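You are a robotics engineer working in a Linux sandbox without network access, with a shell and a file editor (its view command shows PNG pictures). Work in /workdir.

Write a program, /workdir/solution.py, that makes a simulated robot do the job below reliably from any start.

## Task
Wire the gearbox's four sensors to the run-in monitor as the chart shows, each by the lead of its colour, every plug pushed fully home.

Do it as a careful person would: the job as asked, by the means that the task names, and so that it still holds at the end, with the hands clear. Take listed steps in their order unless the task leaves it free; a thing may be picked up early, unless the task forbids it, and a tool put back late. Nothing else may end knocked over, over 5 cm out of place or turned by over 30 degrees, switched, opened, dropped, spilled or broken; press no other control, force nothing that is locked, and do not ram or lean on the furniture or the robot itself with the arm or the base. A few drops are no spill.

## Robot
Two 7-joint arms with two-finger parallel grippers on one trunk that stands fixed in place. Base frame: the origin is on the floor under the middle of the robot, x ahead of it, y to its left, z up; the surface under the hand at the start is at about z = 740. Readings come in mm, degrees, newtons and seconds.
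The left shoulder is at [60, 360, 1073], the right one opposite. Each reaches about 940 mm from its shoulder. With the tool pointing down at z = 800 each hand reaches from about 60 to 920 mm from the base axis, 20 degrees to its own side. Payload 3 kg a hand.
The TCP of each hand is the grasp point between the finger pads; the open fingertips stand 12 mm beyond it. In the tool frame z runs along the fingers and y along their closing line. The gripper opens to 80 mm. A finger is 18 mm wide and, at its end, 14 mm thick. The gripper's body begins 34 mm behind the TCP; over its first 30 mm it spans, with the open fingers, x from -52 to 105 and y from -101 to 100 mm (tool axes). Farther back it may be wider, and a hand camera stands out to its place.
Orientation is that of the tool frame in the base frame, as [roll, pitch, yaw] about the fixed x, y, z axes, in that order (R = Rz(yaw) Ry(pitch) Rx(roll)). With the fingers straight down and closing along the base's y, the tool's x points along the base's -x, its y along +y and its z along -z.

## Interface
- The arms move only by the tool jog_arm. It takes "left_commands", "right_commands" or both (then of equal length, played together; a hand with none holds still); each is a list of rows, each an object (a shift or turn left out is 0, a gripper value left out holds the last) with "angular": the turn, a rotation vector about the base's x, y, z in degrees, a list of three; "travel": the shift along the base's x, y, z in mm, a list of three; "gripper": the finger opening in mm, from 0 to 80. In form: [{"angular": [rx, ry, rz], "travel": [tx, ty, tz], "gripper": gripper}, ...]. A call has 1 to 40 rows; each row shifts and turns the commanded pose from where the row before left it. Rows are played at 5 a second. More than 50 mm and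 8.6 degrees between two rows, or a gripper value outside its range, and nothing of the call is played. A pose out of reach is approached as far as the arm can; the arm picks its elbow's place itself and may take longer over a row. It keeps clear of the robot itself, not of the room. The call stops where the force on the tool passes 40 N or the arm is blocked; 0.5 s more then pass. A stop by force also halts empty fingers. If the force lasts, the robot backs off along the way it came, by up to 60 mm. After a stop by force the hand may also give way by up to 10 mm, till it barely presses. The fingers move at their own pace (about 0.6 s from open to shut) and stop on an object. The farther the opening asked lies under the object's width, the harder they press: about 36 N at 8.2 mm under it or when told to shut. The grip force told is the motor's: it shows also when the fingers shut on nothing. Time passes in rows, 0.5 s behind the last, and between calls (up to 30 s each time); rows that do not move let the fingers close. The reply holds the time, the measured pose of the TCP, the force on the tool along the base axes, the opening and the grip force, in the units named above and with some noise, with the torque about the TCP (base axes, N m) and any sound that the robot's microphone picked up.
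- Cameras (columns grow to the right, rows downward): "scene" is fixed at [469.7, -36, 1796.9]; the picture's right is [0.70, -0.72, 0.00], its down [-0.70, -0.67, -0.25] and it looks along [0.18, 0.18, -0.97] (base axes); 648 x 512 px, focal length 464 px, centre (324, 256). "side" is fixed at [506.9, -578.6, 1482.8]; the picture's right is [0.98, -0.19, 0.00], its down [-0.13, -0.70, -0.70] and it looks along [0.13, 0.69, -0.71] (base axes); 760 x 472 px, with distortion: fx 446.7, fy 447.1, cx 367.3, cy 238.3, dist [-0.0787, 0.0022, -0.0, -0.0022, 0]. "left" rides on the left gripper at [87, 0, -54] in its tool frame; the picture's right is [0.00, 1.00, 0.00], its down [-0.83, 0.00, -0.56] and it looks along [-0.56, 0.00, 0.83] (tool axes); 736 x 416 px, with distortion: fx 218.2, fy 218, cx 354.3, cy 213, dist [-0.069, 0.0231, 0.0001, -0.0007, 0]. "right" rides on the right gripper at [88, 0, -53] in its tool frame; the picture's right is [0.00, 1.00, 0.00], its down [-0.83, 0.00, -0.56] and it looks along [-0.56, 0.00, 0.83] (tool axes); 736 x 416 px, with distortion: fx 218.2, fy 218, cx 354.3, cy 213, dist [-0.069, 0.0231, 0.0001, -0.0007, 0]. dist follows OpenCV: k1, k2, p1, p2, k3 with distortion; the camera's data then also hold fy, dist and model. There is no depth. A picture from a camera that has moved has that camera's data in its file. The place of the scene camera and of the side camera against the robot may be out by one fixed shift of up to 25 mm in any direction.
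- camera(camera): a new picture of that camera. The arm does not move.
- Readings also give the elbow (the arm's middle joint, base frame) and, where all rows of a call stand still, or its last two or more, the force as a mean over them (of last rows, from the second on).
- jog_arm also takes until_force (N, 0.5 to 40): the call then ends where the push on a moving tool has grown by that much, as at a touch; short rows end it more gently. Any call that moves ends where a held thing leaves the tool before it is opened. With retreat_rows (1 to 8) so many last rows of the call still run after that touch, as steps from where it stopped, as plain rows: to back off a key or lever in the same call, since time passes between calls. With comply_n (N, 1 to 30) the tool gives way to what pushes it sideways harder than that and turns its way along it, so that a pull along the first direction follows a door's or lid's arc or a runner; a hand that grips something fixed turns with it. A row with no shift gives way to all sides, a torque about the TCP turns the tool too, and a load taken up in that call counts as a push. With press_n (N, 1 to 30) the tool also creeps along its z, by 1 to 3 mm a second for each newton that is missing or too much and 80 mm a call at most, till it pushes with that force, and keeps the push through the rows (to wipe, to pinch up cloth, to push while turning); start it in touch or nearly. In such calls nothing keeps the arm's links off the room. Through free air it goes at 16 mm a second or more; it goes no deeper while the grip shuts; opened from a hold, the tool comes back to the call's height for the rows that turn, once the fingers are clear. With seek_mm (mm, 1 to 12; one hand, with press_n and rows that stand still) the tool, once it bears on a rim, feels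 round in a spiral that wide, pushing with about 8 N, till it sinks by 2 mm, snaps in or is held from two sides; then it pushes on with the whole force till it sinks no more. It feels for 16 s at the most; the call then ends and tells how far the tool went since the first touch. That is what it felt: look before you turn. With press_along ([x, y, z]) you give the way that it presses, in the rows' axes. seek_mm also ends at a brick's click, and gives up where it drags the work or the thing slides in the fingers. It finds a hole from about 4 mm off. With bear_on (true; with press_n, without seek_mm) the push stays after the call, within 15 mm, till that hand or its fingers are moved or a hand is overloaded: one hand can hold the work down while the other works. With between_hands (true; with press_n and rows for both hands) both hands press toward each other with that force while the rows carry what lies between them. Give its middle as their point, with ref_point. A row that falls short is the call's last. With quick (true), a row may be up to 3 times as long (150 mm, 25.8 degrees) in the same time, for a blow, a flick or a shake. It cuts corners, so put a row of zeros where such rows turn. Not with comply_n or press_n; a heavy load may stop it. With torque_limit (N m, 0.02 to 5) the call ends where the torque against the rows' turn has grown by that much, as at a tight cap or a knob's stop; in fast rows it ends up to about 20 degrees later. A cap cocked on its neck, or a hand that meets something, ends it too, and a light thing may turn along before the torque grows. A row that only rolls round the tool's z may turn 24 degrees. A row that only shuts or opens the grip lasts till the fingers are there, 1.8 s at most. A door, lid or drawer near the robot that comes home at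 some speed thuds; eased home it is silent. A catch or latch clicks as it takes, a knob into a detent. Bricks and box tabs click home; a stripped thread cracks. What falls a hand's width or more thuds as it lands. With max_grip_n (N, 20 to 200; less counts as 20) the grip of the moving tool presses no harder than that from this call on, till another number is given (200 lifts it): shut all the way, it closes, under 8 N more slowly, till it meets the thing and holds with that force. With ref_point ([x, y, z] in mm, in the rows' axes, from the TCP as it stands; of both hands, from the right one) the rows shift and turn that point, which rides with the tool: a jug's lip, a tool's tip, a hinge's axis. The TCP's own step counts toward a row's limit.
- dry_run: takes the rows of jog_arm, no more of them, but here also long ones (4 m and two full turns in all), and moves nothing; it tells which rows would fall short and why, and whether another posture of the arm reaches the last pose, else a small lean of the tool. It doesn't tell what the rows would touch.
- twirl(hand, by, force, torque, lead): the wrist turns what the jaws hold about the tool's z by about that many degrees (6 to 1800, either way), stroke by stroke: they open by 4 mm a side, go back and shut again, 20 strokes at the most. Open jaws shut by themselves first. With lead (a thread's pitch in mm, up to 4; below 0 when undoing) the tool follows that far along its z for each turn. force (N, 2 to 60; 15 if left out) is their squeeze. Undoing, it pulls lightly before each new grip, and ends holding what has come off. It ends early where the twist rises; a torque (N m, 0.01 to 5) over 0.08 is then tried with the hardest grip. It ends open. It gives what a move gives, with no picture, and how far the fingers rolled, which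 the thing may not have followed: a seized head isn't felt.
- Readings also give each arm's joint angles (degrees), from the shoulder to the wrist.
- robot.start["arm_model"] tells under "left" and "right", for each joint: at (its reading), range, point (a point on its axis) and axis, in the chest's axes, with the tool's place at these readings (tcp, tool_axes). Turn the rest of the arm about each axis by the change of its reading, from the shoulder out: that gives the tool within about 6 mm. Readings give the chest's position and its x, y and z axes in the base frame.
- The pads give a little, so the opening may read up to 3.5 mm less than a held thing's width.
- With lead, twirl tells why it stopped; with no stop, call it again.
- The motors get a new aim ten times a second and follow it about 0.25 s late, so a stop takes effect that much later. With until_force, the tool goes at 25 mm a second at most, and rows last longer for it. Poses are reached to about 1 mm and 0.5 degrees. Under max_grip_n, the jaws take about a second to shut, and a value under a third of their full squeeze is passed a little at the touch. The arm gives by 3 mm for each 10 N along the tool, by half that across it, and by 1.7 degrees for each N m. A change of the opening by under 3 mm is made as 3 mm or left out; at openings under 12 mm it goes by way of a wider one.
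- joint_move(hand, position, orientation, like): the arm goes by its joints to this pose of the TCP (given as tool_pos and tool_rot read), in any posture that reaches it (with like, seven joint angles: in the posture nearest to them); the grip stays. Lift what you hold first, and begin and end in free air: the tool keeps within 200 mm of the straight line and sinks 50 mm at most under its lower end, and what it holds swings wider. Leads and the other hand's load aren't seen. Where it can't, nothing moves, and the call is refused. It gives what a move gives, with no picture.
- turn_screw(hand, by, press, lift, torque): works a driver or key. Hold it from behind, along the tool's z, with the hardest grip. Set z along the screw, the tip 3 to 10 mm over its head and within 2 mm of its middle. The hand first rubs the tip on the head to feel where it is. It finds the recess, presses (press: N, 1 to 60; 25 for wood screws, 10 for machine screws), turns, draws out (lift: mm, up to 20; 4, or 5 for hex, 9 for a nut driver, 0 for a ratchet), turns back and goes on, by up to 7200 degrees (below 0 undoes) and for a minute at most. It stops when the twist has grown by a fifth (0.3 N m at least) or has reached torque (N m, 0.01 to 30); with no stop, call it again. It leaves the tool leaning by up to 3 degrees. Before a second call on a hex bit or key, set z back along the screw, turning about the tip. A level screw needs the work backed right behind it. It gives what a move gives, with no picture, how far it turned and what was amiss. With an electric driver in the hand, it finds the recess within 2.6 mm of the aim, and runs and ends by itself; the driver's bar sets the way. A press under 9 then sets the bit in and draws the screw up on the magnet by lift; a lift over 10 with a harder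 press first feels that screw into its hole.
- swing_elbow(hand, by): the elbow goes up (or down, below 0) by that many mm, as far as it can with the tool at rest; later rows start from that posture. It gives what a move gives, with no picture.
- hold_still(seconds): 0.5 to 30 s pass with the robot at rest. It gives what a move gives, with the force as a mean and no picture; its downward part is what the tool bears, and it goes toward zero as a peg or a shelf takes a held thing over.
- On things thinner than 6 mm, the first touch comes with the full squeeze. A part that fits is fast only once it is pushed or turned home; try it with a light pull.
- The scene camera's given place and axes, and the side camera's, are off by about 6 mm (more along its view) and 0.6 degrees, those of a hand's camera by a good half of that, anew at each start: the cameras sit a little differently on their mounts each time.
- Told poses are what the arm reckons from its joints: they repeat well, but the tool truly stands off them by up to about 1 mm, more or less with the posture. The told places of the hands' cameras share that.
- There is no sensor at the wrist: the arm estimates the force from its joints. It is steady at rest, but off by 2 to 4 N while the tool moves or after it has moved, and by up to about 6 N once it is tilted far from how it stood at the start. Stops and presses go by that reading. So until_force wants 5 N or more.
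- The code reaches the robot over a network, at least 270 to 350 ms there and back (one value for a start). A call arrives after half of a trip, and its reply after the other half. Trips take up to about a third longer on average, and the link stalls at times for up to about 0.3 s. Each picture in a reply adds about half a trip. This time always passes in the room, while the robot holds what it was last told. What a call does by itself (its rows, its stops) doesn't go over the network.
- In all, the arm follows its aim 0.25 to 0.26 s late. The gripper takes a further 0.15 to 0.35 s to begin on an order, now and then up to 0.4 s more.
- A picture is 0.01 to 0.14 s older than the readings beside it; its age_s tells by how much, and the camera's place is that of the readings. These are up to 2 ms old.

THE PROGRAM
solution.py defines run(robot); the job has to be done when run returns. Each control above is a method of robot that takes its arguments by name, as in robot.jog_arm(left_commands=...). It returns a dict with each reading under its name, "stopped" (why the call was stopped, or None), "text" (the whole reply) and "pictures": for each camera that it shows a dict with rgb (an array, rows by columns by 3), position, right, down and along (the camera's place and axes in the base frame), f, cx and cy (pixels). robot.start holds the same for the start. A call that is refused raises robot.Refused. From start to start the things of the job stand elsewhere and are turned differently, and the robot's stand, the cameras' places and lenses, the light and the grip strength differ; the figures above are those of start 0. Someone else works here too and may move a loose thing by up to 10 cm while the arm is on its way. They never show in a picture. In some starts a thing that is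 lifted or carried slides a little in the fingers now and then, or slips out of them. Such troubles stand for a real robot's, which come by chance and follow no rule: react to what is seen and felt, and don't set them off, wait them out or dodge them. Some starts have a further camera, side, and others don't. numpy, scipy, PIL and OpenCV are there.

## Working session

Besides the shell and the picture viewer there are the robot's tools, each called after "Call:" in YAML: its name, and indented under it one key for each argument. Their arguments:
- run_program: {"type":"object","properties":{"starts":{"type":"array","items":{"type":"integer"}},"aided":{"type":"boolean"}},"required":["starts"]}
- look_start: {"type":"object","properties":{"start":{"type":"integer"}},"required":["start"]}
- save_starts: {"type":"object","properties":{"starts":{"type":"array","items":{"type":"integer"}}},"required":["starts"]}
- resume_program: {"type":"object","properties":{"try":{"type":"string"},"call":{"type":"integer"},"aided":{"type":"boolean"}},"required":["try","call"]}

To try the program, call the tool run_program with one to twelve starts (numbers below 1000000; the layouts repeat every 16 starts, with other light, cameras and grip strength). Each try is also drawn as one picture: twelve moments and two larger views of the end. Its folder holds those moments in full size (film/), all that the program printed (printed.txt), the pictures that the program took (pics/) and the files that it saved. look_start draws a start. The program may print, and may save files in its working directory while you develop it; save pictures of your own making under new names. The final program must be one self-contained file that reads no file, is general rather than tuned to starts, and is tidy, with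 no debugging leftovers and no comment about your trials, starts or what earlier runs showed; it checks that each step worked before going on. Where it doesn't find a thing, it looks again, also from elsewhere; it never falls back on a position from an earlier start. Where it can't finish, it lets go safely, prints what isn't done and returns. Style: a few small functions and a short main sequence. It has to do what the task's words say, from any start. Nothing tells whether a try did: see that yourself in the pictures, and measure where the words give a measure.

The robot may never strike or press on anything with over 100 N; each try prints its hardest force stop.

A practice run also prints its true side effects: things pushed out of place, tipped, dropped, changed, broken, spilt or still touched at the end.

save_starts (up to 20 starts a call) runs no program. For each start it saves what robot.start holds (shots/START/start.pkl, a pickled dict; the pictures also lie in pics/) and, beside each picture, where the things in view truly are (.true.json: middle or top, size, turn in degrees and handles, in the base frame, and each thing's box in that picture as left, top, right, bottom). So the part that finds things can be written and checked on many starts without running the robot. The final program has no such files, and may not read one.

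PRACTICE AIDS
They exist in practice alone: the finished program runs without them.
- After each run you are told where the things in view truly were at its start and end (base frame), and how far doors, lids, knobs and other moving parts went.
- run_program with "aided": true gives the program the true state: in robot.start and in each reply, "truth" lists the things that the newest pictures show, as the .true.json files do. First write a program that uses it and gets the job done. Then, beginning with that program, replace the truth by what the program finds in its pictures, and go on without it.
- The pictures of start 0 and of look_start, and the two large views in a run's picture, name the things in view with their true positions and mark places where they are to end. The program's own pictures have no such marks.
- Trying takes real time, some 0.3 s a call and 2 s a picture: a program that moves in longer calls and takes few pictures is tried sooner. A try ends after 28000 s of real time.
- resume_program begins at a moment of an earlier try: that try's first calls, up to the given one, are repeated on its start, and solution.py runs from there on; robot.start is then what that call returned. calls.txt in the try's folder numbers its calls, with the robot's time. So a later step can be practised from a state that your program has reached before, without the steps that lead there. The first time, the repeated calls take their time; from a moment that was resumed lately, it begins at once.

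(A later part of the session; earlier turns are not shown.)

```bash
cd /workdir && cat dev/p1.py
```

```text
"""Wire the gearbox's four sensors to the run-in monitor as the chart shows.

Lengths are in mm and angles in degrees.  A hand's pose is [x, y, z, yaw, tilt]: at yaw 0
its camera is on the robot's side, and a tilt swings the fingers forward, away from the camera.
"""
import contextlib
import copy
import functools
import itertools
from dataclasses import dataclass
from types import SimpleNamespace

import cv2
import numpy as np
from scipy import ndimage, optimize
from scipy.spatial.transform import Rotation

UP = np.array([0.0, 0.0, 1.0])
OUTWARD = {'left': 1, 'right': -1}
COLOURS = {'red': (1, 0.7), 'yellow': (41, 0.78), 'green': (134, 0.55), 'blue': (224, 0.64)}

# A plug, measured from its middle toward its pin: parts as ((along, radius), (along, radius)).
BODY = ((-14.5, 7.25), (8.0, 7.25))
BOOT = ((-25.0, 3.0), (-14.5, 4.8))
SEATED, PIN_TIP, PLUG_RADIUS = 14.7, 25.5, 7.5

BENCH = 740.0
SOCKET_HEIGHT = 45.0
OPEN, RELEASE, HELD_WIDTH, EMPTY = 80.0, 24.0, 12.9, 0.8      # openings of the fingers
ON_CORD = 40            # a grasp this far behind a plug's middle is on its cord
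HOVER, LOOKOUT = 60.0, 270.0      # heights for a look at one plug and at the whole bench
LEAD_LENGTH, LEAD_REACH = 560.0, 490.0      # plug to plug when straight; socket to plug without dragging
MOVE_COST, HOPELESS = 12.0, 60.0
ROUNDS = 45

# Postures that leave the joints room to carry a plug to its socket: near the shoulder, and farther out.
SHOULDER, NEAR_SHOULDER = (60, 360), 525
NEAR_JOINTS, FAR_JOINTS = [105, 32, -105, 130, 25, 68, 0], [0, 0, 0, 125, 0, 65, 0]

# The chart leans behind the units: its middle in the gearbox's axes, its lean and the length of its coloured lines.
CHART_MIDDLE, CHART_LEAN, CHART_LINE = (286, -155, 243), 20.0, 187


class Trouble(Exception):
    """A step did not work."""


def retry(step, choices):
    """The result of the step with the first of the choices that lets it work."""
    for choice in choices[:-1]:
        try:
            return step(choice)
        except Trouble as trouble:
            print(f'Trying again: {trouble}')
    return step(choices[-1])


# ---------------------------------------------------------------- geometry

def way(yaw):
    """The level unit vector with this heading."""
    return np.array([np.cos(np.radians(yaw)), np.sin(np.radians(yaw)), 0.0])


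def wrap(angle):
    return (angle + 180) % 360 - 180


def tool_axes(yaw, tilt):
    return Rotation.from_euler('ZY', [yaw, 180 - tilt], degrees=True).as_matrix()


def pose_of(point, yaw, tilt):
    return np.array([*point, yaw, tilt], float)


def raised(pose, by):
    return pose + [0, 0, by, 0, 0]


def grid(*ranges):
    """All combinations of the values, one to a row."""
    return np.stack(np.meshgrid(*ranges, indexing='ij'), -1).reshape(-1, len(ranges))


def climb(score, start, step):
    """The local maximum of score near start, and its value."""
    simplex = np.asarray(start, float) + np.vstack([np.zeros(len(step)), np.diag(step)])
    best = optimize.minimize(lambda x: -score(x), start, method='Nelder-Mead',
                             options={'initial_simplex': simplex, 'xatol': 0.03, 'fatol': 1e-4})
    return best.x, -best.fun


# ---------------------------------------------------------------- cameras

class View:
    """A picture and its camera, corrected by mount: a shift in its own axes and a roll.

    Colours are judged against the bench's; if it isn't given, the picture must look down on the bench.
    """

    def __init__(self, picture, mount=(0, 0, 0, 0), bench=None):
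        told = Rotation.from_matrix([picture['right'], picture['down'], picture['along']]).as_matrix()
        self.place = picture['position'] + np.asarray(mount[:3], float) @ told
        self.axes = Rotation.from_euler('z', mount[3], degrees=True).as_matrix() @ told
        self.focal = np.array([picture['f'], picture.get('fy', picture['f'])])
        self.centre = np.array([picture['cx'], picture['cy']])
        self.dist = picture.get('dist', np.zeros(5))
        self.rgb = np.asarray(picture['rgb'], np.float32)
        height, width = self.rgb.shape[:2]
        near = self.rgb[height // 6:height // 2, width // 4:3 * width // 4]
        self.bench = np.median(near, (0, 1)) + 1 if bench is None else bench

    def pixels(self, points):
        x, y, depth = np.moveaxis((points - self.place) @ self.axes.T, -1, 0)
        x, y = (np.clip(c / np.maximum(depth, 1e-3), -4, 4) for c in (x, y))
        k1, k2, p1, p2, k3 = self.dist
        r2 = x * x + y * y
        gain = 1 + r2 * (k1 + r2 * (k2 + r2 * k3))
        bent = np.stack([x * gain + 2 * p1 * x * y + p2 * (r2 + 2 * x * x),
                         y * gain + 2 * p2 * x * y + p1 * (r2 + 2 * y * y)], -1)
        return bent * self.focal + self.centre

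    def faces(self, points):
        """Which points lie before the camera, in or near its picture."""
        x, y, depth = np.moveaxis((points - self.place) @ self.axes.T, -1, 0)
        return np.hypot(x, y) < 2.3 * depth

    def read(self, layer, points):
        """The values of a picture-sized layer where the points are seen."""
        return sample(layer, self.pixels(points))

    def grey(self, blur):
        return cv2.GaussianBlur(np.sqrt(self.rgb.mean(2)), (0, 0), blur)


def sample(layer, pixels):
    if layer.ndim == 3:
        return np.stack([sample(layer[..., c], pixels) for c in range(layer.shape[2])], -1)
    return ndimage.map_coordinates(layer, [pixels[..., 1], pixels[..., 0]], order=1)


def edge_normals(edges, inside):
    """Unit normals, pointing away from inside, of edges given as (edge, point along it, pixel)."""
    along = edges[:, -1] - edges[:, 0]
    normals = along[:, ::-1] * [1, -1] / np.linalg.norm(along, axis=1, keepdims=True)
    return (normals * np.sign(((edges.mean(1) - inside) * normals).sum(1))[:, None])[:, None]


def pad_edges():
    """Points along the outline of the two open black finger pads, in the tool frame."""
    near, far, top, tip, inner, outer = 8.9, -10.3, -3.6, 10.25, OPEN / 2 + 2.5, OPEN / 2 + 9.35
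    corners = np.array([[near, inner, tip], [near, outer, tip], [near, outer, top],
                        [far, outer, top], [far, inner, top]])
    t = np.linspace(0.15, 0.85, 8)[:, None]
    edges = corners[:-1, None] * (1 - t) + corners[1:, None] * t
    return np.concatenate([edges, edges * [1, -1, 1]])


def fit_mount(shots):
    """How a hand camera sits on its mount, from (picture, tcp, tool axes) with open fingers."""
    seen = []
    for picture, tcp, axes in shots:
        view = View(picture)
        points = tcp + pad_edges() @ axes.T
        outline = view.pixels(points)
        inside = outline.reshape(2, -1, 2).mean(1).repeat(4, 0)
        seen.append((view, view.grey(1.0), points, edge_normals(outline, inside)))

    def contrast(shift, roll=0.0):
        total = 0
        for view, grey, points, normals in seen:
            local = (points - view.place) @ view.axes.T - np.asarray(shift)[..., None, None, :]
            local = local @ Rotation.from_euler('z', roll, degrees=True).as_matrix().T
            outline = view.pixels(view.place + local @ view.axes)
            step = sample(grey, outline + normals) - sample(grey, outline - normals)
            total = total + np.tanh(step / 3).mean((-1, -2))
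        return total / len(seen)

    shifts = grid(np.arange(-12, 12.1, 1), np.arange(-12, 12.1, 1), np.arange(-12, 12.1, 2))
    start = shifts[contrast(shifts).argmax()]
    mount, fit = climb(lambda m: contrast(m[:3], m[3]), [*start, 0], [0.7, 0.7, 1.0, 0.3])
    if fit < 0.3:
        raise Trouble('the finger pads are not seen')
    return mount


# ---------------------------------------------------------------- arms

class Arm:
    def __init__(self, robot, side):
        self.robot, self.side = robot, side
        self.reply = robot.start
        self.mount = np.zeros(4)
        self.bench = None
        self.taken_at = None        # while it holds something: the pose in which it took it

    def call(self, control, **arguments):
        try:
            return getattr(self.robot, control)(**arguments)
        except self.robot.Refused as refusal:
            raise Trouble(f'{control} is refused: {refusal}') from refusal

    def reading(self, name):
        return np.array(self.reply[f'{self.side}_{name}'], float)

    def axes(self):
        return Rotation.from_euler('xyz', self.reading('tool_rot'), degrees=True).as_matrix()

    def pose(self):
        x_axis, y_axis, z_axis = self.axes().T
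        yaw, tilt = np.degrees(np.arctan2([-y_axis[0], -x_axis[2]], [y_axis[1], -z_axis[2]]))
        return pose_of(self.reading('tool_pos'), yaw, tilt)

    def rows(self, poses, step, turn):
        """Rows that lead through the poses, at most step mm and turn degrees each."""
        here, axes, rows = self.pose(), self.axes(), []
        for goal in poses:
            change = goal - here
            count = int(max(np.linalg.norm(change[:3]) / step, np.linalg.norm(change[3:]) / turn)) + 1
            for k in range(1, count + 1):
                turned = tool_axes(*(here + change * k / count)[3:])
                rows.append({'travel': (change[:3] / count).tolist(),
                             'angular': Rotation.from_matrix(turned @ axes.T).as_rotvec(degrees=True).tolist()})
                axes = turned
            here = goal
        return rows

    def jog(self, rows, **options):
        self.reply = self.call('jog_arm', **{f'{self.side}_commands': rows}, **options)
        return self.reply

    def move(self, *poses, grip=None, step=35.0):
        """Go through the poses.  With a lead in the fingers, stop where it pulls."""
        rows = self.rows(poses, step, 7.5) + [{}, {}]
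        if grip is not None:
            rows[0]['gripper'] = grip
        guard = {} if self.taken_at is None else {'until_force': 12}
        for first in range(0, len(rows), 40):
            reply = self.jog(rows[first:first + 40], **guard)
            if reply['stopped'] or 'out of reach' in reply['text']:
                raise Trouble(f"the {self.side} arm {reply['stopped'] or 'cannot reach its goal'}")

    def feel(self, goal, step=2.5):
        """Go slowly to the goal, or till something is touched.  Returns the distance left."""
        rows = self.rows([goal], step, 3.0) + [{}]
        for first in range(0, len(rows), 40):
            if self.jog(rows[first:first + 40], until_force=10)['stopped']:
                break
        return np.linalg.norm((self.pose() - goal)[:3])

    def grip(self, opening):
        self.jog([{'gripper': float(opening)}, {}, {}])
        self.taken_at = None if opening else self.pose()
        return self.reading('width')

    def unwind(self, pose):
        """Go to a pose in free air by the joints, in an easy posture."""
        turn = Rotation.from_matrix(tool_axes(*pose[3:])).as_euler('xyz', degrees=True)
        near = np.linalg.norm(pose[:2] * [1, OUTWARD[self.side]] - SHOULDER) < NEAR_SHOULDER
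        self.reply = self.call('joint_move', hand=self.side, position=pose[:3].tolist(), orientation=turn.tolist(),
                               like=NEAR_JOINTS if near else FAR_JOINTS)

    def reaches(self, *poses):
        rows = next(rows for scale in (1, 1.5, 2, 4) if len(rows := self.rows(poses, 45 * scale, 8 * scale)) <= 40)
        return 'fall short' not in self.call('dry_run', **{f'{self.side}_commands': rows})['text']

    def picture(self):
        return self.call('camera', camera=self.side)['pictures'][self.side]

    def look(self):
        return View(self.picture(), self.mount, self.bench)

    def calibrate(self, x):
        """Measure the camera's mount on the finger pads, seen against the bench this far ahead."""
        shots = []
        for y in (330, 260, 190):
            self.move(pose_of([x, y * OUTWARD[self.side], 1020], 0, -20), grip=OPEN)
            shots.append((self.picture(), self.reading('tool_pos'), self.axes()))
        self.mount = fit_mount(shots)


# ---------------------------------------------------------------- gearbox and monitor

@dataclass(eq=False)
class Unit:
    """A box with a row of four sockets.  Its own axes: into it, to the left, up from the bench."""
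    name: str
    pitch: float
    blocks: list            # (front, back, middle, half width, height); the first is the housing
    tilts: tuple            # tilts of the hand that let it push a plug home here
    labels: tuple           # depth and height of the sockets' labels, and how much larger the chart prints them
    origin: np.ndarray = None
    yaw: float = 0.0

    def at(self, local):
        return self.origin + np.asarray(local, float) @ np.array([way(self.yaw), way(self.yaw + 90), UP])


@dataclass(eq=False)
class End:
    """One end of a lead, the socket it belongs in and the arm that serves that socket."""
    colour: str
    arm: Arm
    unit: Unit
    index: int              # of the socket, from the left
    state: str = 'loose'    # then 'in' its socket, then pressed 'home'
    plug: 'Plug' = None     # where it was last seen lying
    partner: 'End' = None
    failures: np.ndarray = 0.0      # a penalty for each kind of grasp
    gap: float = 0.0        # how far it was last seen short of home
    laid_at: tuple = ()     # the places it was moved to
    drags: int = 0
    presses: int = 0

    def at(self, local):
        """A point given from the mouth of the socket."""
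        return self.unit.at(np.add(local, [0, (1.5 - self.index) * self.unit.pitch, SOCKET_HEIGHT]))

    def __str__(self):
        return f'{self.colour} plug for socket {self.index + 1} of the {self.unit.name}'


def new_units():
    bosses = [(0, 25, middle, 13, 58) for middle in (90, 30, -30, -90)]
    gearbox = Unit('gearbox', 60.0, [(25, 125, 0, 121, 122), (19, 131, 0, 130, 93), (0, 150, 0, 149, 15),
                                     (60, 90, 0, 157, 65), (52, 98, 0, 24, 168), (63, 87, 0, 108, 132),
                                     *bosses], (10, 20, 30), (22, 104.5, 2.22))
    monitor = Unit('monitor', 52.0, [(0, 128, 0, 115, 118), (8, 120, 0, 132, 8)], (30,), (0, 72.5, 1.48))
    return gearbox, monitor


def find_housing(unit, view):
    """Place the unit roughly by its top and front: the gearbox's are blue, the monitor's pale and dark."""
    front, back, _, half, height = unit.blocks[0]
    red, green, blue = np.moveaxis(view.rgb / view.bench, -1, 0)
    if unit.name == 'gearbox':
        top = face = (blue > 1.25 * green) & (blue > 1.6 * red)
    else:
        top, face = red > min(1.25, 250 / view.bench[0]), red + green + blue < 1.65
    cell = 4.0
    xs, ys = np.arange(400, 1000, cell), np.arange(-650, 750, cell)
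    origins = grid(xs, ys, [BENCH]).reshape(len(xs), len(ys), 3)

    def count(mask, depth, up, size):
        seen = view.read(mask.astype(float), origins + [depth, 0, up])
        return ndimage.uniform_filter(seen, size, mode='constant') * np.prod(size)

    inner = (np.array([back - front, 2 * half]) // cell).astype(int)
    inside, wider = (count(top, (front + back) / 2, height, size) for size in (inner, inner + 12))
    fit = inside / inner.prod() - (wider - inside) / ((inner + 12).prod() - inner.prod())
    fit *= np.mean([count(face, front, up, (1, inner[1])) for up in (20, 30, 60, 75, 85)], 0) / inner[1]
    if fit.max() < 0.25:
        raise Trouble(f'the {unit.name} is not seen')
    unit.origin, unit.yaw = origins.reshape(-1, 3)[fit.argmax()], 0.0


def hole_fit(view, grey, centres, yaw):
    """How much each centre on an upright face looks like a dark hole in a lighter ring."""
    offsets = grid(np.arange(-4.2, 4.3, 0.7), np.arange(-4.2, 4.3, 0.7))
    offsets = offsets[np.hypot(*offsets.T) < 4.3]
    pattern = np.tanh((np.hypot(*offsets.T) - 3.1) / 0.7)
    pattern = (pattern - pattern.mean()) / pattern.std()
    seen = view.read(grey, centres[..., None, :] + offsets @ [way(yaw + 90), UP])
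    return (seen * pattern).mean(-1) / (seen.std(-1) + 0.1)


def find_sockets(unit, view, reach):
    """Fit the row of sockets within reach mm of where the unit is thought to be."""
    grey = view.grey(0.6)

    def fit(shifts, turn):
        row = np.outer((1.5 - np.arange(4)) * unit.pitch, way(unit.yaw + turn + 90))
        centres = unit.origin + SOCKET_HEIGHT * UP + np.asarray(shifts)[..., None, :] + row
        return hole_fit(view, grey, centres, unit.yaw + turn)

    span = np.linspace(-reach, reach, 23)
    shifts = grid(span, span, [-2, 0, 2])
    scores = np.array([fit(shifts, turn).mean(-1) for turn in (-4, 0, 4)])
    starts = [[*shifts[k], 4 * t - 4] for t, k in enumerate(scores.argmax(1))]
    best, _ = max((climb(lambda x: fit(x[:3], x[3]).mean(), start, [1, 1, 1, 1]) for start in starts),
                  key=lambda found: found[1])
    each = np.sort(fit(best[:3], best[3]))
    if each[1] < 0.6 or each[0] < 0.2 or abs(best[2]) > 6:
        raise Trouble(f'the sockets of the {unit.name} are not seen')
    unit.origin, unit.yaw = unit.origin + best[:3], unit.yaw + best[3]


def locate(arm, unit, place):
    """Find a unit from above this place, then measure its sockets from two nearer ones."""
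    arm.move(pose_of([place[0], place[1] * OUTWARD[arm.side], 1060], 0, 15), grip=OPEN)
    overview = View(arm.picture(), arm.mount)
    arm.bench = overview.bench
    find_housing(unit, overview)
    for spot, reach in (([-95, 0, 115], 22), ([-45, 0, 90], 3)):
        arm.move(pose_of(unit.at(spot), unit.yaw, 30))
        find_sockets(unit, arm.look(), reach)
    arm.move(pose_of(unit.at([-95, 0, 150]), unit.yaw, 20))
```

```bash
cd /workdir && cat dev/pc.py dev/p2.py
```

```text
# ---------------------------------------------------------------- the chart

def flat_picture(view, layer, unit, middle, size, scale=1.0, lean=0.0):
    """A layer as it is on a face by the unit that leans back by lean: size in pixels, scale pixels to the mm."""
    left, up = (np.arange(extent / 2, -extent / 2, -1.0) / scale for extent in size)
    local = middle + grid(up, left) @ [[np.sin(np.radians(lean)), 0, np.cos(np.radians(lean))], [0, 1, 0]]
    return view.read(layer, unit.at(local)).reshape(len(up), len(left)).astype(np.float32)


def chart_row(view, gearbox, colour):
    """Pictures of the sensor's name and the monitor's letter at the two ends of the chart's line of this colour."""
    paper, line = (flat_picture(view, layer, gearbox, CHART_MIDDLE, (600, 320), lean=CHART_LEAN)
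                   for layer in (view.grey(0.5), Sight(view, colour).layer))
    thin = line - np.maximum(np.roll(line, 10, 0), np.roll(line, -10, 0))
    long = cv2.blur(thin, (CHART_LINE, 3), borderType=cv2.BORDER_CONSTANT)[30:-30, 220:-140]
    row, column = np.add(np.unravel_index(long.argmax(), long.shape), [30, 220])
    if long.max() < 0.2:
        raise Trouble(f'the {colour} line of the chart is not seen')
    return paper[row - 29:row + 11, column - 216:column - 102], paper[row - 29:row + 11, column + 98:column + 139]


def matching_sockets(view, unit, signs):
    """For each sign from the chart, the socket of this unit that is labelled with it."""
    depth, height, scale = unit.labels
    grey, size = view.grey(0.5), np.add(signs[0].shape[::-1], 20)
    labels = [[flat_picture(view, grey, unit, [depth, (1.5 - index) * unit.pitch, height], size, scale * zoom)
               for zoom in (0.95, 1.0, 1.05)] for index in range(4)]
    fits = np.array([[max(cv2.matchTemplate(label, sign, cv2.TM_CCOEFF_NORMED).max() for label in zoomed)
                      for zoomed in labels] for sign in signs])
    *_, second, best = sorted(itertools.permutations(range(4)), key=lambda order: fits[range(4), order].sum())
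    if fits[range(4), best].min() < 0.6 or (fits[range(4), best] - fits[range(4), second]).sum() < 0.1:
        raise Trouble(f'the labels of the {unit.name} cannot be matched to the chart')
    return best


# ---------------------------------------------------------------- seeing plugs

def unit_mask(view, ends):
    """Where the units and the plugs in them are seen: the gearbox is blue, one socket brass."""
    def box(*spans):
        return grid(*(np.linspace(*span, 12) for span in spans))

    boxes = [unit.at(box([front - 2, back], [middle - half - 2, middle + half + 2], [10 if front else 30, height + 2]))
             for unit in {end.unit for end in ends} for front, back, middle, half, height in unit.blocks if height > 20]
    boxes += [end.at(box([-42, 0], [-10, 10], [-9, 9])) for end in ends if end.state != 'loose']
    mask = np.zeros(view.rgb.shape[:2], np.uint8)
    for points in boxes:
        if (ahead := view.faces(points)).any():
            cv2.fillConvexPoly(mask, cv2.convexHull(view.pixels(points[ahead]).astype(np.int32)), 1)
    return mask > 0


class Sight:
    """How plainly each pixel shows a lead's colour, and where other leads or the ends' units may hide it."""

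    def __init__(self, view, colour, ends=()):
        hue, strength = COLOURS[colour]
        hues, saturation, self.light = cv2.split(cv2.cvtColor(view.rgb / view.bench, cv2.COLOR_RGB2HSV))
        vivid = saturation * self.light / (self.light + 0.1)
        near = np.clip((28 - np.abs(wrap(hues - hue))) / 10, 0, 1)
        units = unit_mask(view, ends)
        self.view = view
        self.layer = near * np.clip((vivid - 0.08) / (strength - 0.16), 0, 1) * ~units
        self.hidden = units | ndimage.binary_dilation((vivid > 0.3) & (near == 0)) & (self.layer < 0.7)
        self.maybe = np.maximum(self.layer, 0.4 * self.hidden)


def outline_distance(view, centre, axis, part, pixels):
    """How far the pixels lie outside the outline of a round part of a plug."""
    side = np.cross(UP, axis)
    angles = np.arange(12) * np.pi / 6
    ring = np.outer(np.cos(angles), side) + np.outer(np.sin(angles), np.cross(axis, side))
    rims = np.concatenate([centre + along * axis + radius * ring for along, radius in part])
    corners = cv2.convexHull(view.pixels(rims).astype(np.float32))[:, 0]
    edges = np.roll(corners, -1, 0) - corners
    normals = edges[:, ::-1] * [1, -1] / (np.linalg.norm(edges, axis=1, keepdims=True) + 1e-9)
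    return (pixels @ normals.T - (corners * normals).sum(1)).max(-1)


def plug_match(sight, place):
    """A function that tells, from 0 to 1, how well a plug near this place explains the picture."""
    view = sight.view
    column, row = view.pixels(place)
    reach = 38 * view.focal[0] / np.linalg.norm(place - view.place)
    height, width = sight.layer.shape
    pixels = grid(np.arange(max(int(column - reach), 0), min(int(column + reach), width)),
                  np.arange(max(int(row - reach), 0), min(int(row + reach), height)))
    seen, hidden = (layer[pixels[:, 1], pixels[:, 0]] for layer in (sight.layer, sight.hidden))

    def match(centre, axis):
        outside = outline_distance(view, centre, axis, BODY, pixels)
        body = np.clip(0.5 - outside / 1.5, 0, 1)
        weight = np.clip(4 - outside, 0, 1) * np.where(hidden, 0.2, 1)
        if (view.place - centre) @ axis < BODY[0][0]:
            weight = weight * np.clip(outline_distance(view, centre, axis, BOOT, pixels), 0, 1)
        return 2 * (weight * body * seen).sum() / ((weight * (body ** 2 + seen ** 2)).sum() + 1e-6)

    return match


@dataclass(eq=False)
class Plug:
    centre: np.ndarray
    heading: float
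    fit: float = 0.0


def fit_lying(sight, plug):
    """The plug on the bench that best explains the picture, starting from a guess."""
    match = plug_match(sight, plug.centre)
    (x, y, heading), fit = climb(lambda p: match(np.array([p[0], p[1], plug.centre[2]]), way(p[2])),
                                 [*plug.centre[:2], plug.heading], [3, 3, 10])
    return Plug(np.array([x, y, plug.centre[2]]), wrap(heading), fit)


def about(sight, layer, centre, headings, along, across):
    """A layer's values on a level grid round the centre, for each heading."""
    offsets = grid(along, across) @ np.array([[way(h), way(h + 90)] for h in headings])
    return sight.view.read(layer, centre + offsets).reshape(len(headings), len(along), len(across))


def runs_on(sight, centre, headings):
    """From 0 to 2, how much of the colour is seen where a plug has its black boot and its bare pin."""
    return sum(about(sight, sight.layer, centre, headings, along, np.arange(-6, 7, 2)).max(2).mean(1)
               for along in ([-19, -21], [14, 18, 22, 26]))


def likeness(sight, centre, headings):
    """For each heading, how much a coloured body, a black boot and a cord are seen in line."""
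    def at(layer, along, across):
        return about(sight, layer, centre, headings, along, across)

    body = at(sight.maybe, [-11, -7, -3, 1, 5], [-4, 0, 4]).mean((1, 2))
    beside = at(sight.layer, [-11, -3, 5], [-12, 12]).mean((1, 2))
    cord = at(sight.layer, [-30, -35, -40], np.arange(-8, 9, 2)).max(2).mean(1)
    boot = at(sight.light, [-18, -20, -22], [0]).mean((1, 2)) / (np.median(at(sight.light, [-20], [-14, 14])) + 0.01)
    return body - beside / 2 - 0.3 * runs_on(sight, centre, headings) + 0.4 * cord + 0.4 * np.clip(1 - boot, 0, 1)


def guess_lying(sight, spot):
    """The likeliest plug whose body is seen at this spot; its fit is its likeness."""
    headings = np.arange(-180, 180, 15)
    guesses = [(likeness(sight, spot + shift, headings), spot + shift) for shift in grid([-5, 0, 5], [-5, 0, 5], [0])]
    scores, centre = max(guesses, key=lambda guess: guess[0].max())
    return Plug(centre, headings[scores.argmax()], scores.max())


def confirm_lying(sight, guess):
    """The guess fitted to the picture, either way round; its fit is low if it is only a stretch of cord."""
    plug = fit_lying(sight, guess)
    turned = Plug(plug.centre + sum(BODY[k][0] for k in (0, 1)) * way(plug.heading), wrap(plug.heading + 180), plug.fit)
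    plug = max(plug, turned, key=lambda plug: likeness(sight, plug.centre, [plug.heading])[0])
    strayed = np.linalg.norm(plug.centre - guess.centre) > 16
    return Plug(plug.centre, plug.heading, plug.fit - 0.25 * runs_on(sight, plug.centre, [plug.heading])[0] - strayed)


def gap_of(view, end):
    """How far the plug seen in this end's socket is short of home; None if there is none."""
    match, axis = plug_match(Sight(view, end.colour), end.at([-24, 0, 0])), way(end.unit.yaw)
    (gap, aside), fit = climb(lambda p: match(end.at([-SEATED - p[0], p[1], 1]), axis), [2, 0], [3, 1])
    return gap if fit > 0.75 and -6 < gap < 14 and abs(aside) < 6 else None


# ---------------------------------------------------------------- the bench map

def hand_points(opening):
    """Points on the parts of the hand that can meet something, in the tool frame."""
    fingers = [grid(np.linspace(-9, 9, 5), side * (opening / 2 + np.linspace(0, thick, 5)), [z])
               for z, thick in ((12, 14), (0, 16), (-15, 21), (-30, 26)) for side in (-1, 1)]
    body = [grid([x], np.linspace(-101, 101, 26), [z])
            for x, z in ((-20, -34), (0, -34), (20, -34), (-31, -55), (31, -55), (-31, -100), (31, -100))]
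    cameras = [grid([x], np.linspace(-24, 24, 7), [z])
               for x, z in ((-28, -45), (-40, -45), (-52, -45), (-52, -82), (50, -62), (74, -63), (81, -54),
                            (88, -43), (95, -48), (103, -52), (110, -57), (96, -79))]
    wrist = [np.array([60 * way(angle) + z * UP for angle in range(0, 360, 15)]) for z in (-130, -200)]
    return np.concatenate(fingers + body + cameras + wrist)


def placed(poses, opening):
    """The hand's points at each of these poses."""
    poses = np.asarray(poses)
    axes = np.array([tool_axes(*pose[3:]).T for pose in poses])
    return poses[:, None, :3] + hand_points(opening) @ axes


class Site:
    """A map of the bench: the heights of what the hands must not touch, and where the cords lie."""
    CELL = 2.0

    def __init__(self, ends):
        units = {end.unit for end in ends}
        self.middle = np.mean([unit.origin for unit in units], 0)
        self.level = self.middle[2]
        self.corner = self.middle[:2] - [400, 620]
        self.heights = np.zeros((330, 620), np.float32)
        self.cords = {}
        for unit in units:
            for front, back, centre, half, height in [*unit.blocks, (120, 300, 0, 600, 150)]:
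                self.add(unit.at(grid([front - 4, back + 4], [centre - half - 4, centre + half + 4], [0])), height + 4)
        self.heights = self.plus(seated=[end for end in ends if end.state != 'loose']).heights

    def cells(self, points):
        index = np.rint((points[..., :2] - self.corner) / self.CELL).astype(int)
        return tuple(np.clip(index[..., k], 0, self.heights.shape[k] - 1) for k in (0, 1))

    def points(self, height):
        rows, columns = self.heights.shape
        flat = grid(np.arange(rows), np.arange(columns)) * self.CELL + self.corner
        return np.c_[flat, np.full(len(flat), self.level + height)].reshape(rows, columns, 3)

    def add(self, corners, height):
        outline = cv2.convexHull(np.stack(self.cells(corners)[::-1], -1).astype(np.int32))
        block = cv2.fillConvexPoly(np.zeros_like(self.heights), outline, float(height))
        self.heights = np.maximum(self.heights, block)

    def plus(self, lying=(), seated=(), margin=0):
        """A copy with these plugs lying about, these ends plugged in, and everything grown by a margin."""
        site = copy.copy(self)
        for plug in lying:
            frame = [way(plug.heading), way(plug.heading + 90)]
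            site.add(plug.centre + grid([-24, 25], [-9, 9]) @ frame, 2 * PLUG_RADIUS + 1)
        for end in seated:
            site.add(end.at(grid([-58, 0], [-9, 9], [0])), SOCKET_HEIGHT + 9)
        if margin:
            site.heights = ndimage.maximum_filter(site.heights, int(2 * margin / self.CELL) + 1) + margin
        return site

    def among(self, ends, *without):
        """A copy with all loose plugs on it but those of the given ends."""
        return self.plus(lying=[end.plug for end in ends if end.plug and end not in without])

    def clearance(self, points):
        """How far the lowest of each set of points is above what is under it."""
        return (points[..., 2] - self.level - self.heights[self.cells(points)]).min(-1)

    def other_cords(self, *colours):
        return np.max([cords for other, cords in self.cords.items() if other not in colours], 0)


def peaks(layer, least, apart):
    """The cells of a map's high spots, the highest first."""
    layer, cells = layer.copy(), []
    while len(cells) < 80 and layer.max() > least:
        row, column = np.unravel_index(layer.argmax(), layer.shape)
        cv2.circle(layer, (int(column), int(row)), round(apart / Site.CELL), 0.0, -1)
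        cells.append((row, column))
    return cells


def find_plugs(site, views, ends, colour):
    """The plugs of this colour seen lying on the bench, the surest first.  Maps its cord as well."""
    points = site.points(PLUG_RADIUS - 1)
    nearest = np.argmin([np.linalg.norm(points - view.place, axis=-1) for view in views], 0)
    sights = [Sight(view, colour, ends) for view in views]
    seen = np.choose(nearest, [cv2.remap(sight.layer, sight.view.pixels(points).astype(np.float32), None,
                                         cv2.INTER_LINEAR) for sight in sights])
    site.cords[colour] = seen = seen * (cv2.blur(seen, (31, 31)) < 0.35)
    cells = peaks(cv2.GaussianBlur(seen, (0, 0), 2.5) * (site.heights < 60), 0.22, 22)
    guesses = [(guess_lying(sights[nearest[cell]], points[cell] + UP), sights[nearest[cell]]) for cell in cells]
    plugs = []
    for guess, sight in sorted(guesses, key=lambda guess: -guess[0].fit)[:5]:
        plug = confirm_lying(sight, guess)
        if plug.fit > 0.74 and all(np.linalg.norm(plug.centre - other.centre) > 12 for other in plugs):
            plugs.append(plug)
    return sorted(plugs, key=lambda plug: -plug.fit)


def trace_cord(site, colour, start):
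    """Points along a cord, a finger's width apart, in order from the end near start."""
    points = site.points(PLUG_RADIUS)
    spots = [points[cell] for cell in peaks(cv2.GaussianBlur(site.cords[colour], (0, 0), 1.0), 0.2, 14)]
    chain = [start]
    while spots:
        distances = np.linalg.norm((spots - chain[-1])[:, :2], axis=1)
        if distances.min() > 90:
            break
        chain.append(spots.pop(distances.argmin()))
    return np.array(chain)
```

```bash
cd /workdir && cat dev/probe_pitch.py; cat dev/dbg.py; cat dev/det.sh; cat dev/mkprobe.py; ls runs | tail -30
```

```text
def truth_of(end, tag):
    end.arm.picture()
    ts = [t for t in TRUTH[0] if 'plug' in t['name'] and end.colour in t['name']]
    t = min(ts, key=lambda t: np.linalg.norm(t['centre'] - end.arm.pose()[:3])) if ts else None
    print(tag, end.arm.pose(), end.arm.reading('width'), end.arm.reading('wrist_force'), t and (t['centre'], t.get('tilt')))
def _run(robot):
    posts, ends = restore(robot, None)
    site = survey(posts, ends, (0, 0))
    end, _ = next_step(site, ends); arm = end.arm
    make_room(posts, arm)
    hold = pick(site, ends, end, True)
    axis = way(end.unit.yaw)
    ready = hold.pose_for(end.at([-PIN_TIP - 20, 0, 0.5]), end.unit.yaw)
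    travel(arm, site.among(ends, end), ready - [*(25 * axis), 0, 0])
    for rise in (0, -6, 6, -11):
        arm.move(raised(ready, rise)); arm.move(raised(ready, rise)); truth_of(end, f'ready {rise}')
        r = arm.jog([{}] * 5, press_n=12, seek_mm=3, press_along=axis.tolist()); truth_of(end, f"  seek {bool(r['stopped'])} {r.get('heard')}")
        if r['stopped']:
            off = ready[:3] - arm.pose()[:3]; off -= (off @ axis) * axis
            r = arm.jog([{'travel': (off / 8).tolist()}] * 8 + [{}] * 3, press_n=12, press_along=axis.tolist()); truth_of(end, f"  level {r['stopped']} {r.get('heard')}")
            done = snapped(r) or push(end, 1.5); truth_of(end, f'  push {done}')
            if done: break
        arm.jog([{'travel': (-4 * axis).tolist()}] * 7)


# ======== development logging
import pickle, time, inspect as _inspect
np.set_printoptions(suppress=True, precision=1, linewidth=170)
LOG = []; TRUTH = [None]; DETAIL = open('detail.txt', 'w'); STEPS = []
def D(*a):
    print(*a, file=DETAIL, flush=True)
def _picture(self):
    r = self.robot.camera(camera=self.side); TRUTH[0] = r.get('truth')
    pic = r['pictures'][self.side]
    tag = [f.function for f in _inspect.stack()[1:5] if f.function not in ('look', 'wrapped')][0]
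    LOG.append(dict(tag=tag, side=self.side, pic=pic, tcp=self.reading('tool_pos'), axes=self.axes(), mount=self.mount.copy(), bench=self.bench, truth=r.get('truth'), n=len(LOG), joints=self.reading('joint angles')))
    return pic
Arm.picture = _picture
_jog = Arm.jog
def _j(self, rows, **o):
    if 'seek_mm' in o and TRUTH[0] is not None:
        self.picture(); LOG[-1].update(tag='ready'); ts = [t for t in TRUTH[0] if 'plug' in t['name']]
        t = min(ts, key=lambda t: np.linalg.norm(t['centre'] - self.pose()[:3])) if ts else None
        D(f'   ready pic{len(LOG) - 1}', t and (t['centre'] - self.pose()[:3], t['centre'], t.get('tilt')), self.reading('joint angles').round().astype(int).tolist())
    r = _jog(self, rows, **o)
    if r.get('heard') or (r['stopped']) or 'seek_mm' in o or 'out of reach' in r['text']:
        extra = [l for l in r['text'].split('\n') if not l.startswith(('left_', 'right_', 'chest', 'time', 'stops so', 'left joints', 'right joints'))]
        extra = [e.split('; the commanded pose')[0].replace('the force on the tool', 'force').replace(f' ({self.side} hand)', '').replace(f'the {self.side} tool went since the first touch:', 'went').replace('it sank and bears again, or is held from two sides', 'sank').replace('changed by as much as was asked', 'rose')[:130] for e in extra]
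        D('     jog', self.side[0], r['time'], o.get('seek_mm') and 'seek' or o.get('until_force'), self.pose(), self.reading('wrist_force'), self.reading('width'), extra)
    return r
Arm.jog = _j
_un = Arm.unwind
def _u(self, pose):
    a = self.reading('joint angles').round().astype(int).tolist(); _un(self, pose); pass
    if np.abs(a)[::2].max() > 150 or self.reply['stopped']: D('   unwind', self.side, a, self.reading('joint angles').round().astype(int).tolist(), self.reply['stopped'])
Arm.unwind = _u
def spy(name, after):
    f = globals()[name]
    def wrapped(*a, **k):
        r = f(*a, **k); after(r, *a, **k); return r
    globals()[name] = wrapped
def rel(end, p): return str(((p - end.unit.origin)[:2] * [1, OUTWARD[end.arm.side]]).round().astype(int).tolist()).replace(' ', '')
def nm(e): return e.colour[0] + e.unit.name[0]
spy('survey', lambda r, posts, ends, shift: D(f't={max(a.reply["time"] for a, _ in posts)} pic{len(LOG) - 2}', ' '.join(nm(x) + (f'{rel(x, x.plug.centre)}{x.plug.heading:.0f}' if x.plug else ':' + x.state) for x in ends if x.state == 'loose')))
spy('next_step', lambda r, site, ends: (D('  ->', r[1], nm(r[0])), STEPS.append(nm(r[0]) + ('' if r[1] == 'plug' else ':' + r[1]))))
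spy('cheapest_grasp', lambda k, arm, site, plug, costs: D('   grasp', None if k is None else (grasp_kinds().poses[k].tolist(), round(float(costs[k]), 1))))
spy('pick', lambda h, site, ends, end, f: (D('   hold', h.offset, h.fit_to_plug, end.arm.reading('width')), h.fit_to_plug or not f or STEPS.append('m')))
spy('cord_grasp', lambda r, site, arms, chain, c: D('   cord', r[0].side, r[1], round(r[3]), len(chain)))
spy('drag_out', lambda r, site, posts, ends, end: D('   dragged', [a.pose() for a, _ in posts if a.pose()[2] < 900]))
spy('plug_in', lambda r, *a: r or (D('   NOT IN'), STEPS.append('nosnap')))
spy('press_home', lambda r, site, end: STEPS.append('P' if end.presses == 1 else nm(end) + ':press'))
spy('inspect', lambda r, posts, ends, shift: D(f'   inspect pic{len(LOG) - 2}', ' '.join(f'{nm(e)}:{e.gap:.1f}' for e in ends if e.state != 'loose')))
spy('lay_down', lambda r, site, ends, end, hold: D('   laid', rel(end, end.arm.pose()[:3]), end.arm.pose()[2:]))
spy('read_chart', lambda r, posts, shift: D('   chart', [(e.colour, e.index) for e in r], posts[0][0].reading('joint angles')))
_rf = rise_free
def rise_free(arm, site):
    yaw = arm.pose()[3]; _rf(arm, site)
    if abs(wrap(arm.pose()[3] - yaw)) > 5: D('   UNHOOKED', arm.pose()); STEPS.append('hook')
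_ns = next_step
def next_step(site, ends):
    STATES.append((len(LOG) - 2, {c: v.astype(np.float16) for c, v in site.cords.items()}, [dict(colour=e.colour, side=e.arm.side, unit=(e.unit.origin, e.unit.yaw), index=e.index, state=e.state, plug=e.plug and (e.plug.centre, e.plug.heading), failures=e.failures, laid_at=e.laid_at, drags=e.drags) for e in ends]))
    return _ns(site, ends)
STATES = []
_Ti = Trouble.__init__
def _ti(self, *a): _Ti(self, *a); D('   TROUBLE', str(a[0])[:110]); STEPS.append('T')
Trouble.__init__ = _ti
_run = run; _print = print
def print(*a, **k):
    if 'file' in k or not str(a[0]).startswith('Trying'): _print(*a, **k)
def run(robot):
    try: _run(robot)
    finally:
        pickle.dump(LOG, open('log.pkl', 'wb')); pickle.dump(STATES, open('states.pkl', 'wb')); print(' '.join(STEPS))
#!/bin/sh
# compact view of a detail log: drops uneventful lines
for r in "$@"; do echo "== $r"; grep -v "ready pic\|seek.*heard: snap\| 36 \[.*\[.stopped in row 1[0-2]: force rose\|grasp (.*, [0-5]\.[0-9])$\|hold .* True" /workdir/runs/$r/detail.txt | cut -c1-215; done
import sys,pickle,numpy as np
run=sys.argv[1]
log=pickle.load(open(f'runs/{run}/log.pkl','rb')); st=[s for s in pickle.load(open(f'runs/{run}/states.pkl','rb')) if len(sys.argv)<3 or s[0]<=int(sys.argv[2])][-1]
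cam={l['side']:(l['mount'].tolist(),np.asarray(l['bench']).tolist()) for l in log if l['bench'] is not None}
ends=[(d['colour'],d['side'],d['unit'][0].tolist(),float(d['unit'][1]),int(d['index']),d['state']) for d in st[2]]
print(f'''
def restore(robot, state='home'):
    posts = [(Arm(robot, side), unit) for side, unit in zip(OUTWARD, new_units())]; ends = []
    for arm, _ in posts: arm.mount, arm.bench = (np.array(v, np.float32) for v in {cam!r}[arm.side])
    for colour, side, origin, yaw, index, was in {ends!r}:
        arm, unit = posts[side == 'right']; unit.origin, unit.yaw = np.array(origin), yaw
        ends.append(End(colour, arm, unit, index, state or was))
    for a, b in zip(ends[::2], ends[1::2]): a.partner, b.partner = b, a
    return posts, ends
''')
030_start68
030_start72
030_start75
030_start79
030_start80
030_start81
030_start82
030_start83
030_start84
030_start85
030_start87
030_start88
031_start85
032_start88
033_start85
034_start88
035_start85
035_start89
035_start90
035_start91
035_start92
035_start93
035_start94
035_start95
035_start96
035_start97
035_start98
035_start99
036_start93
037_start93
```

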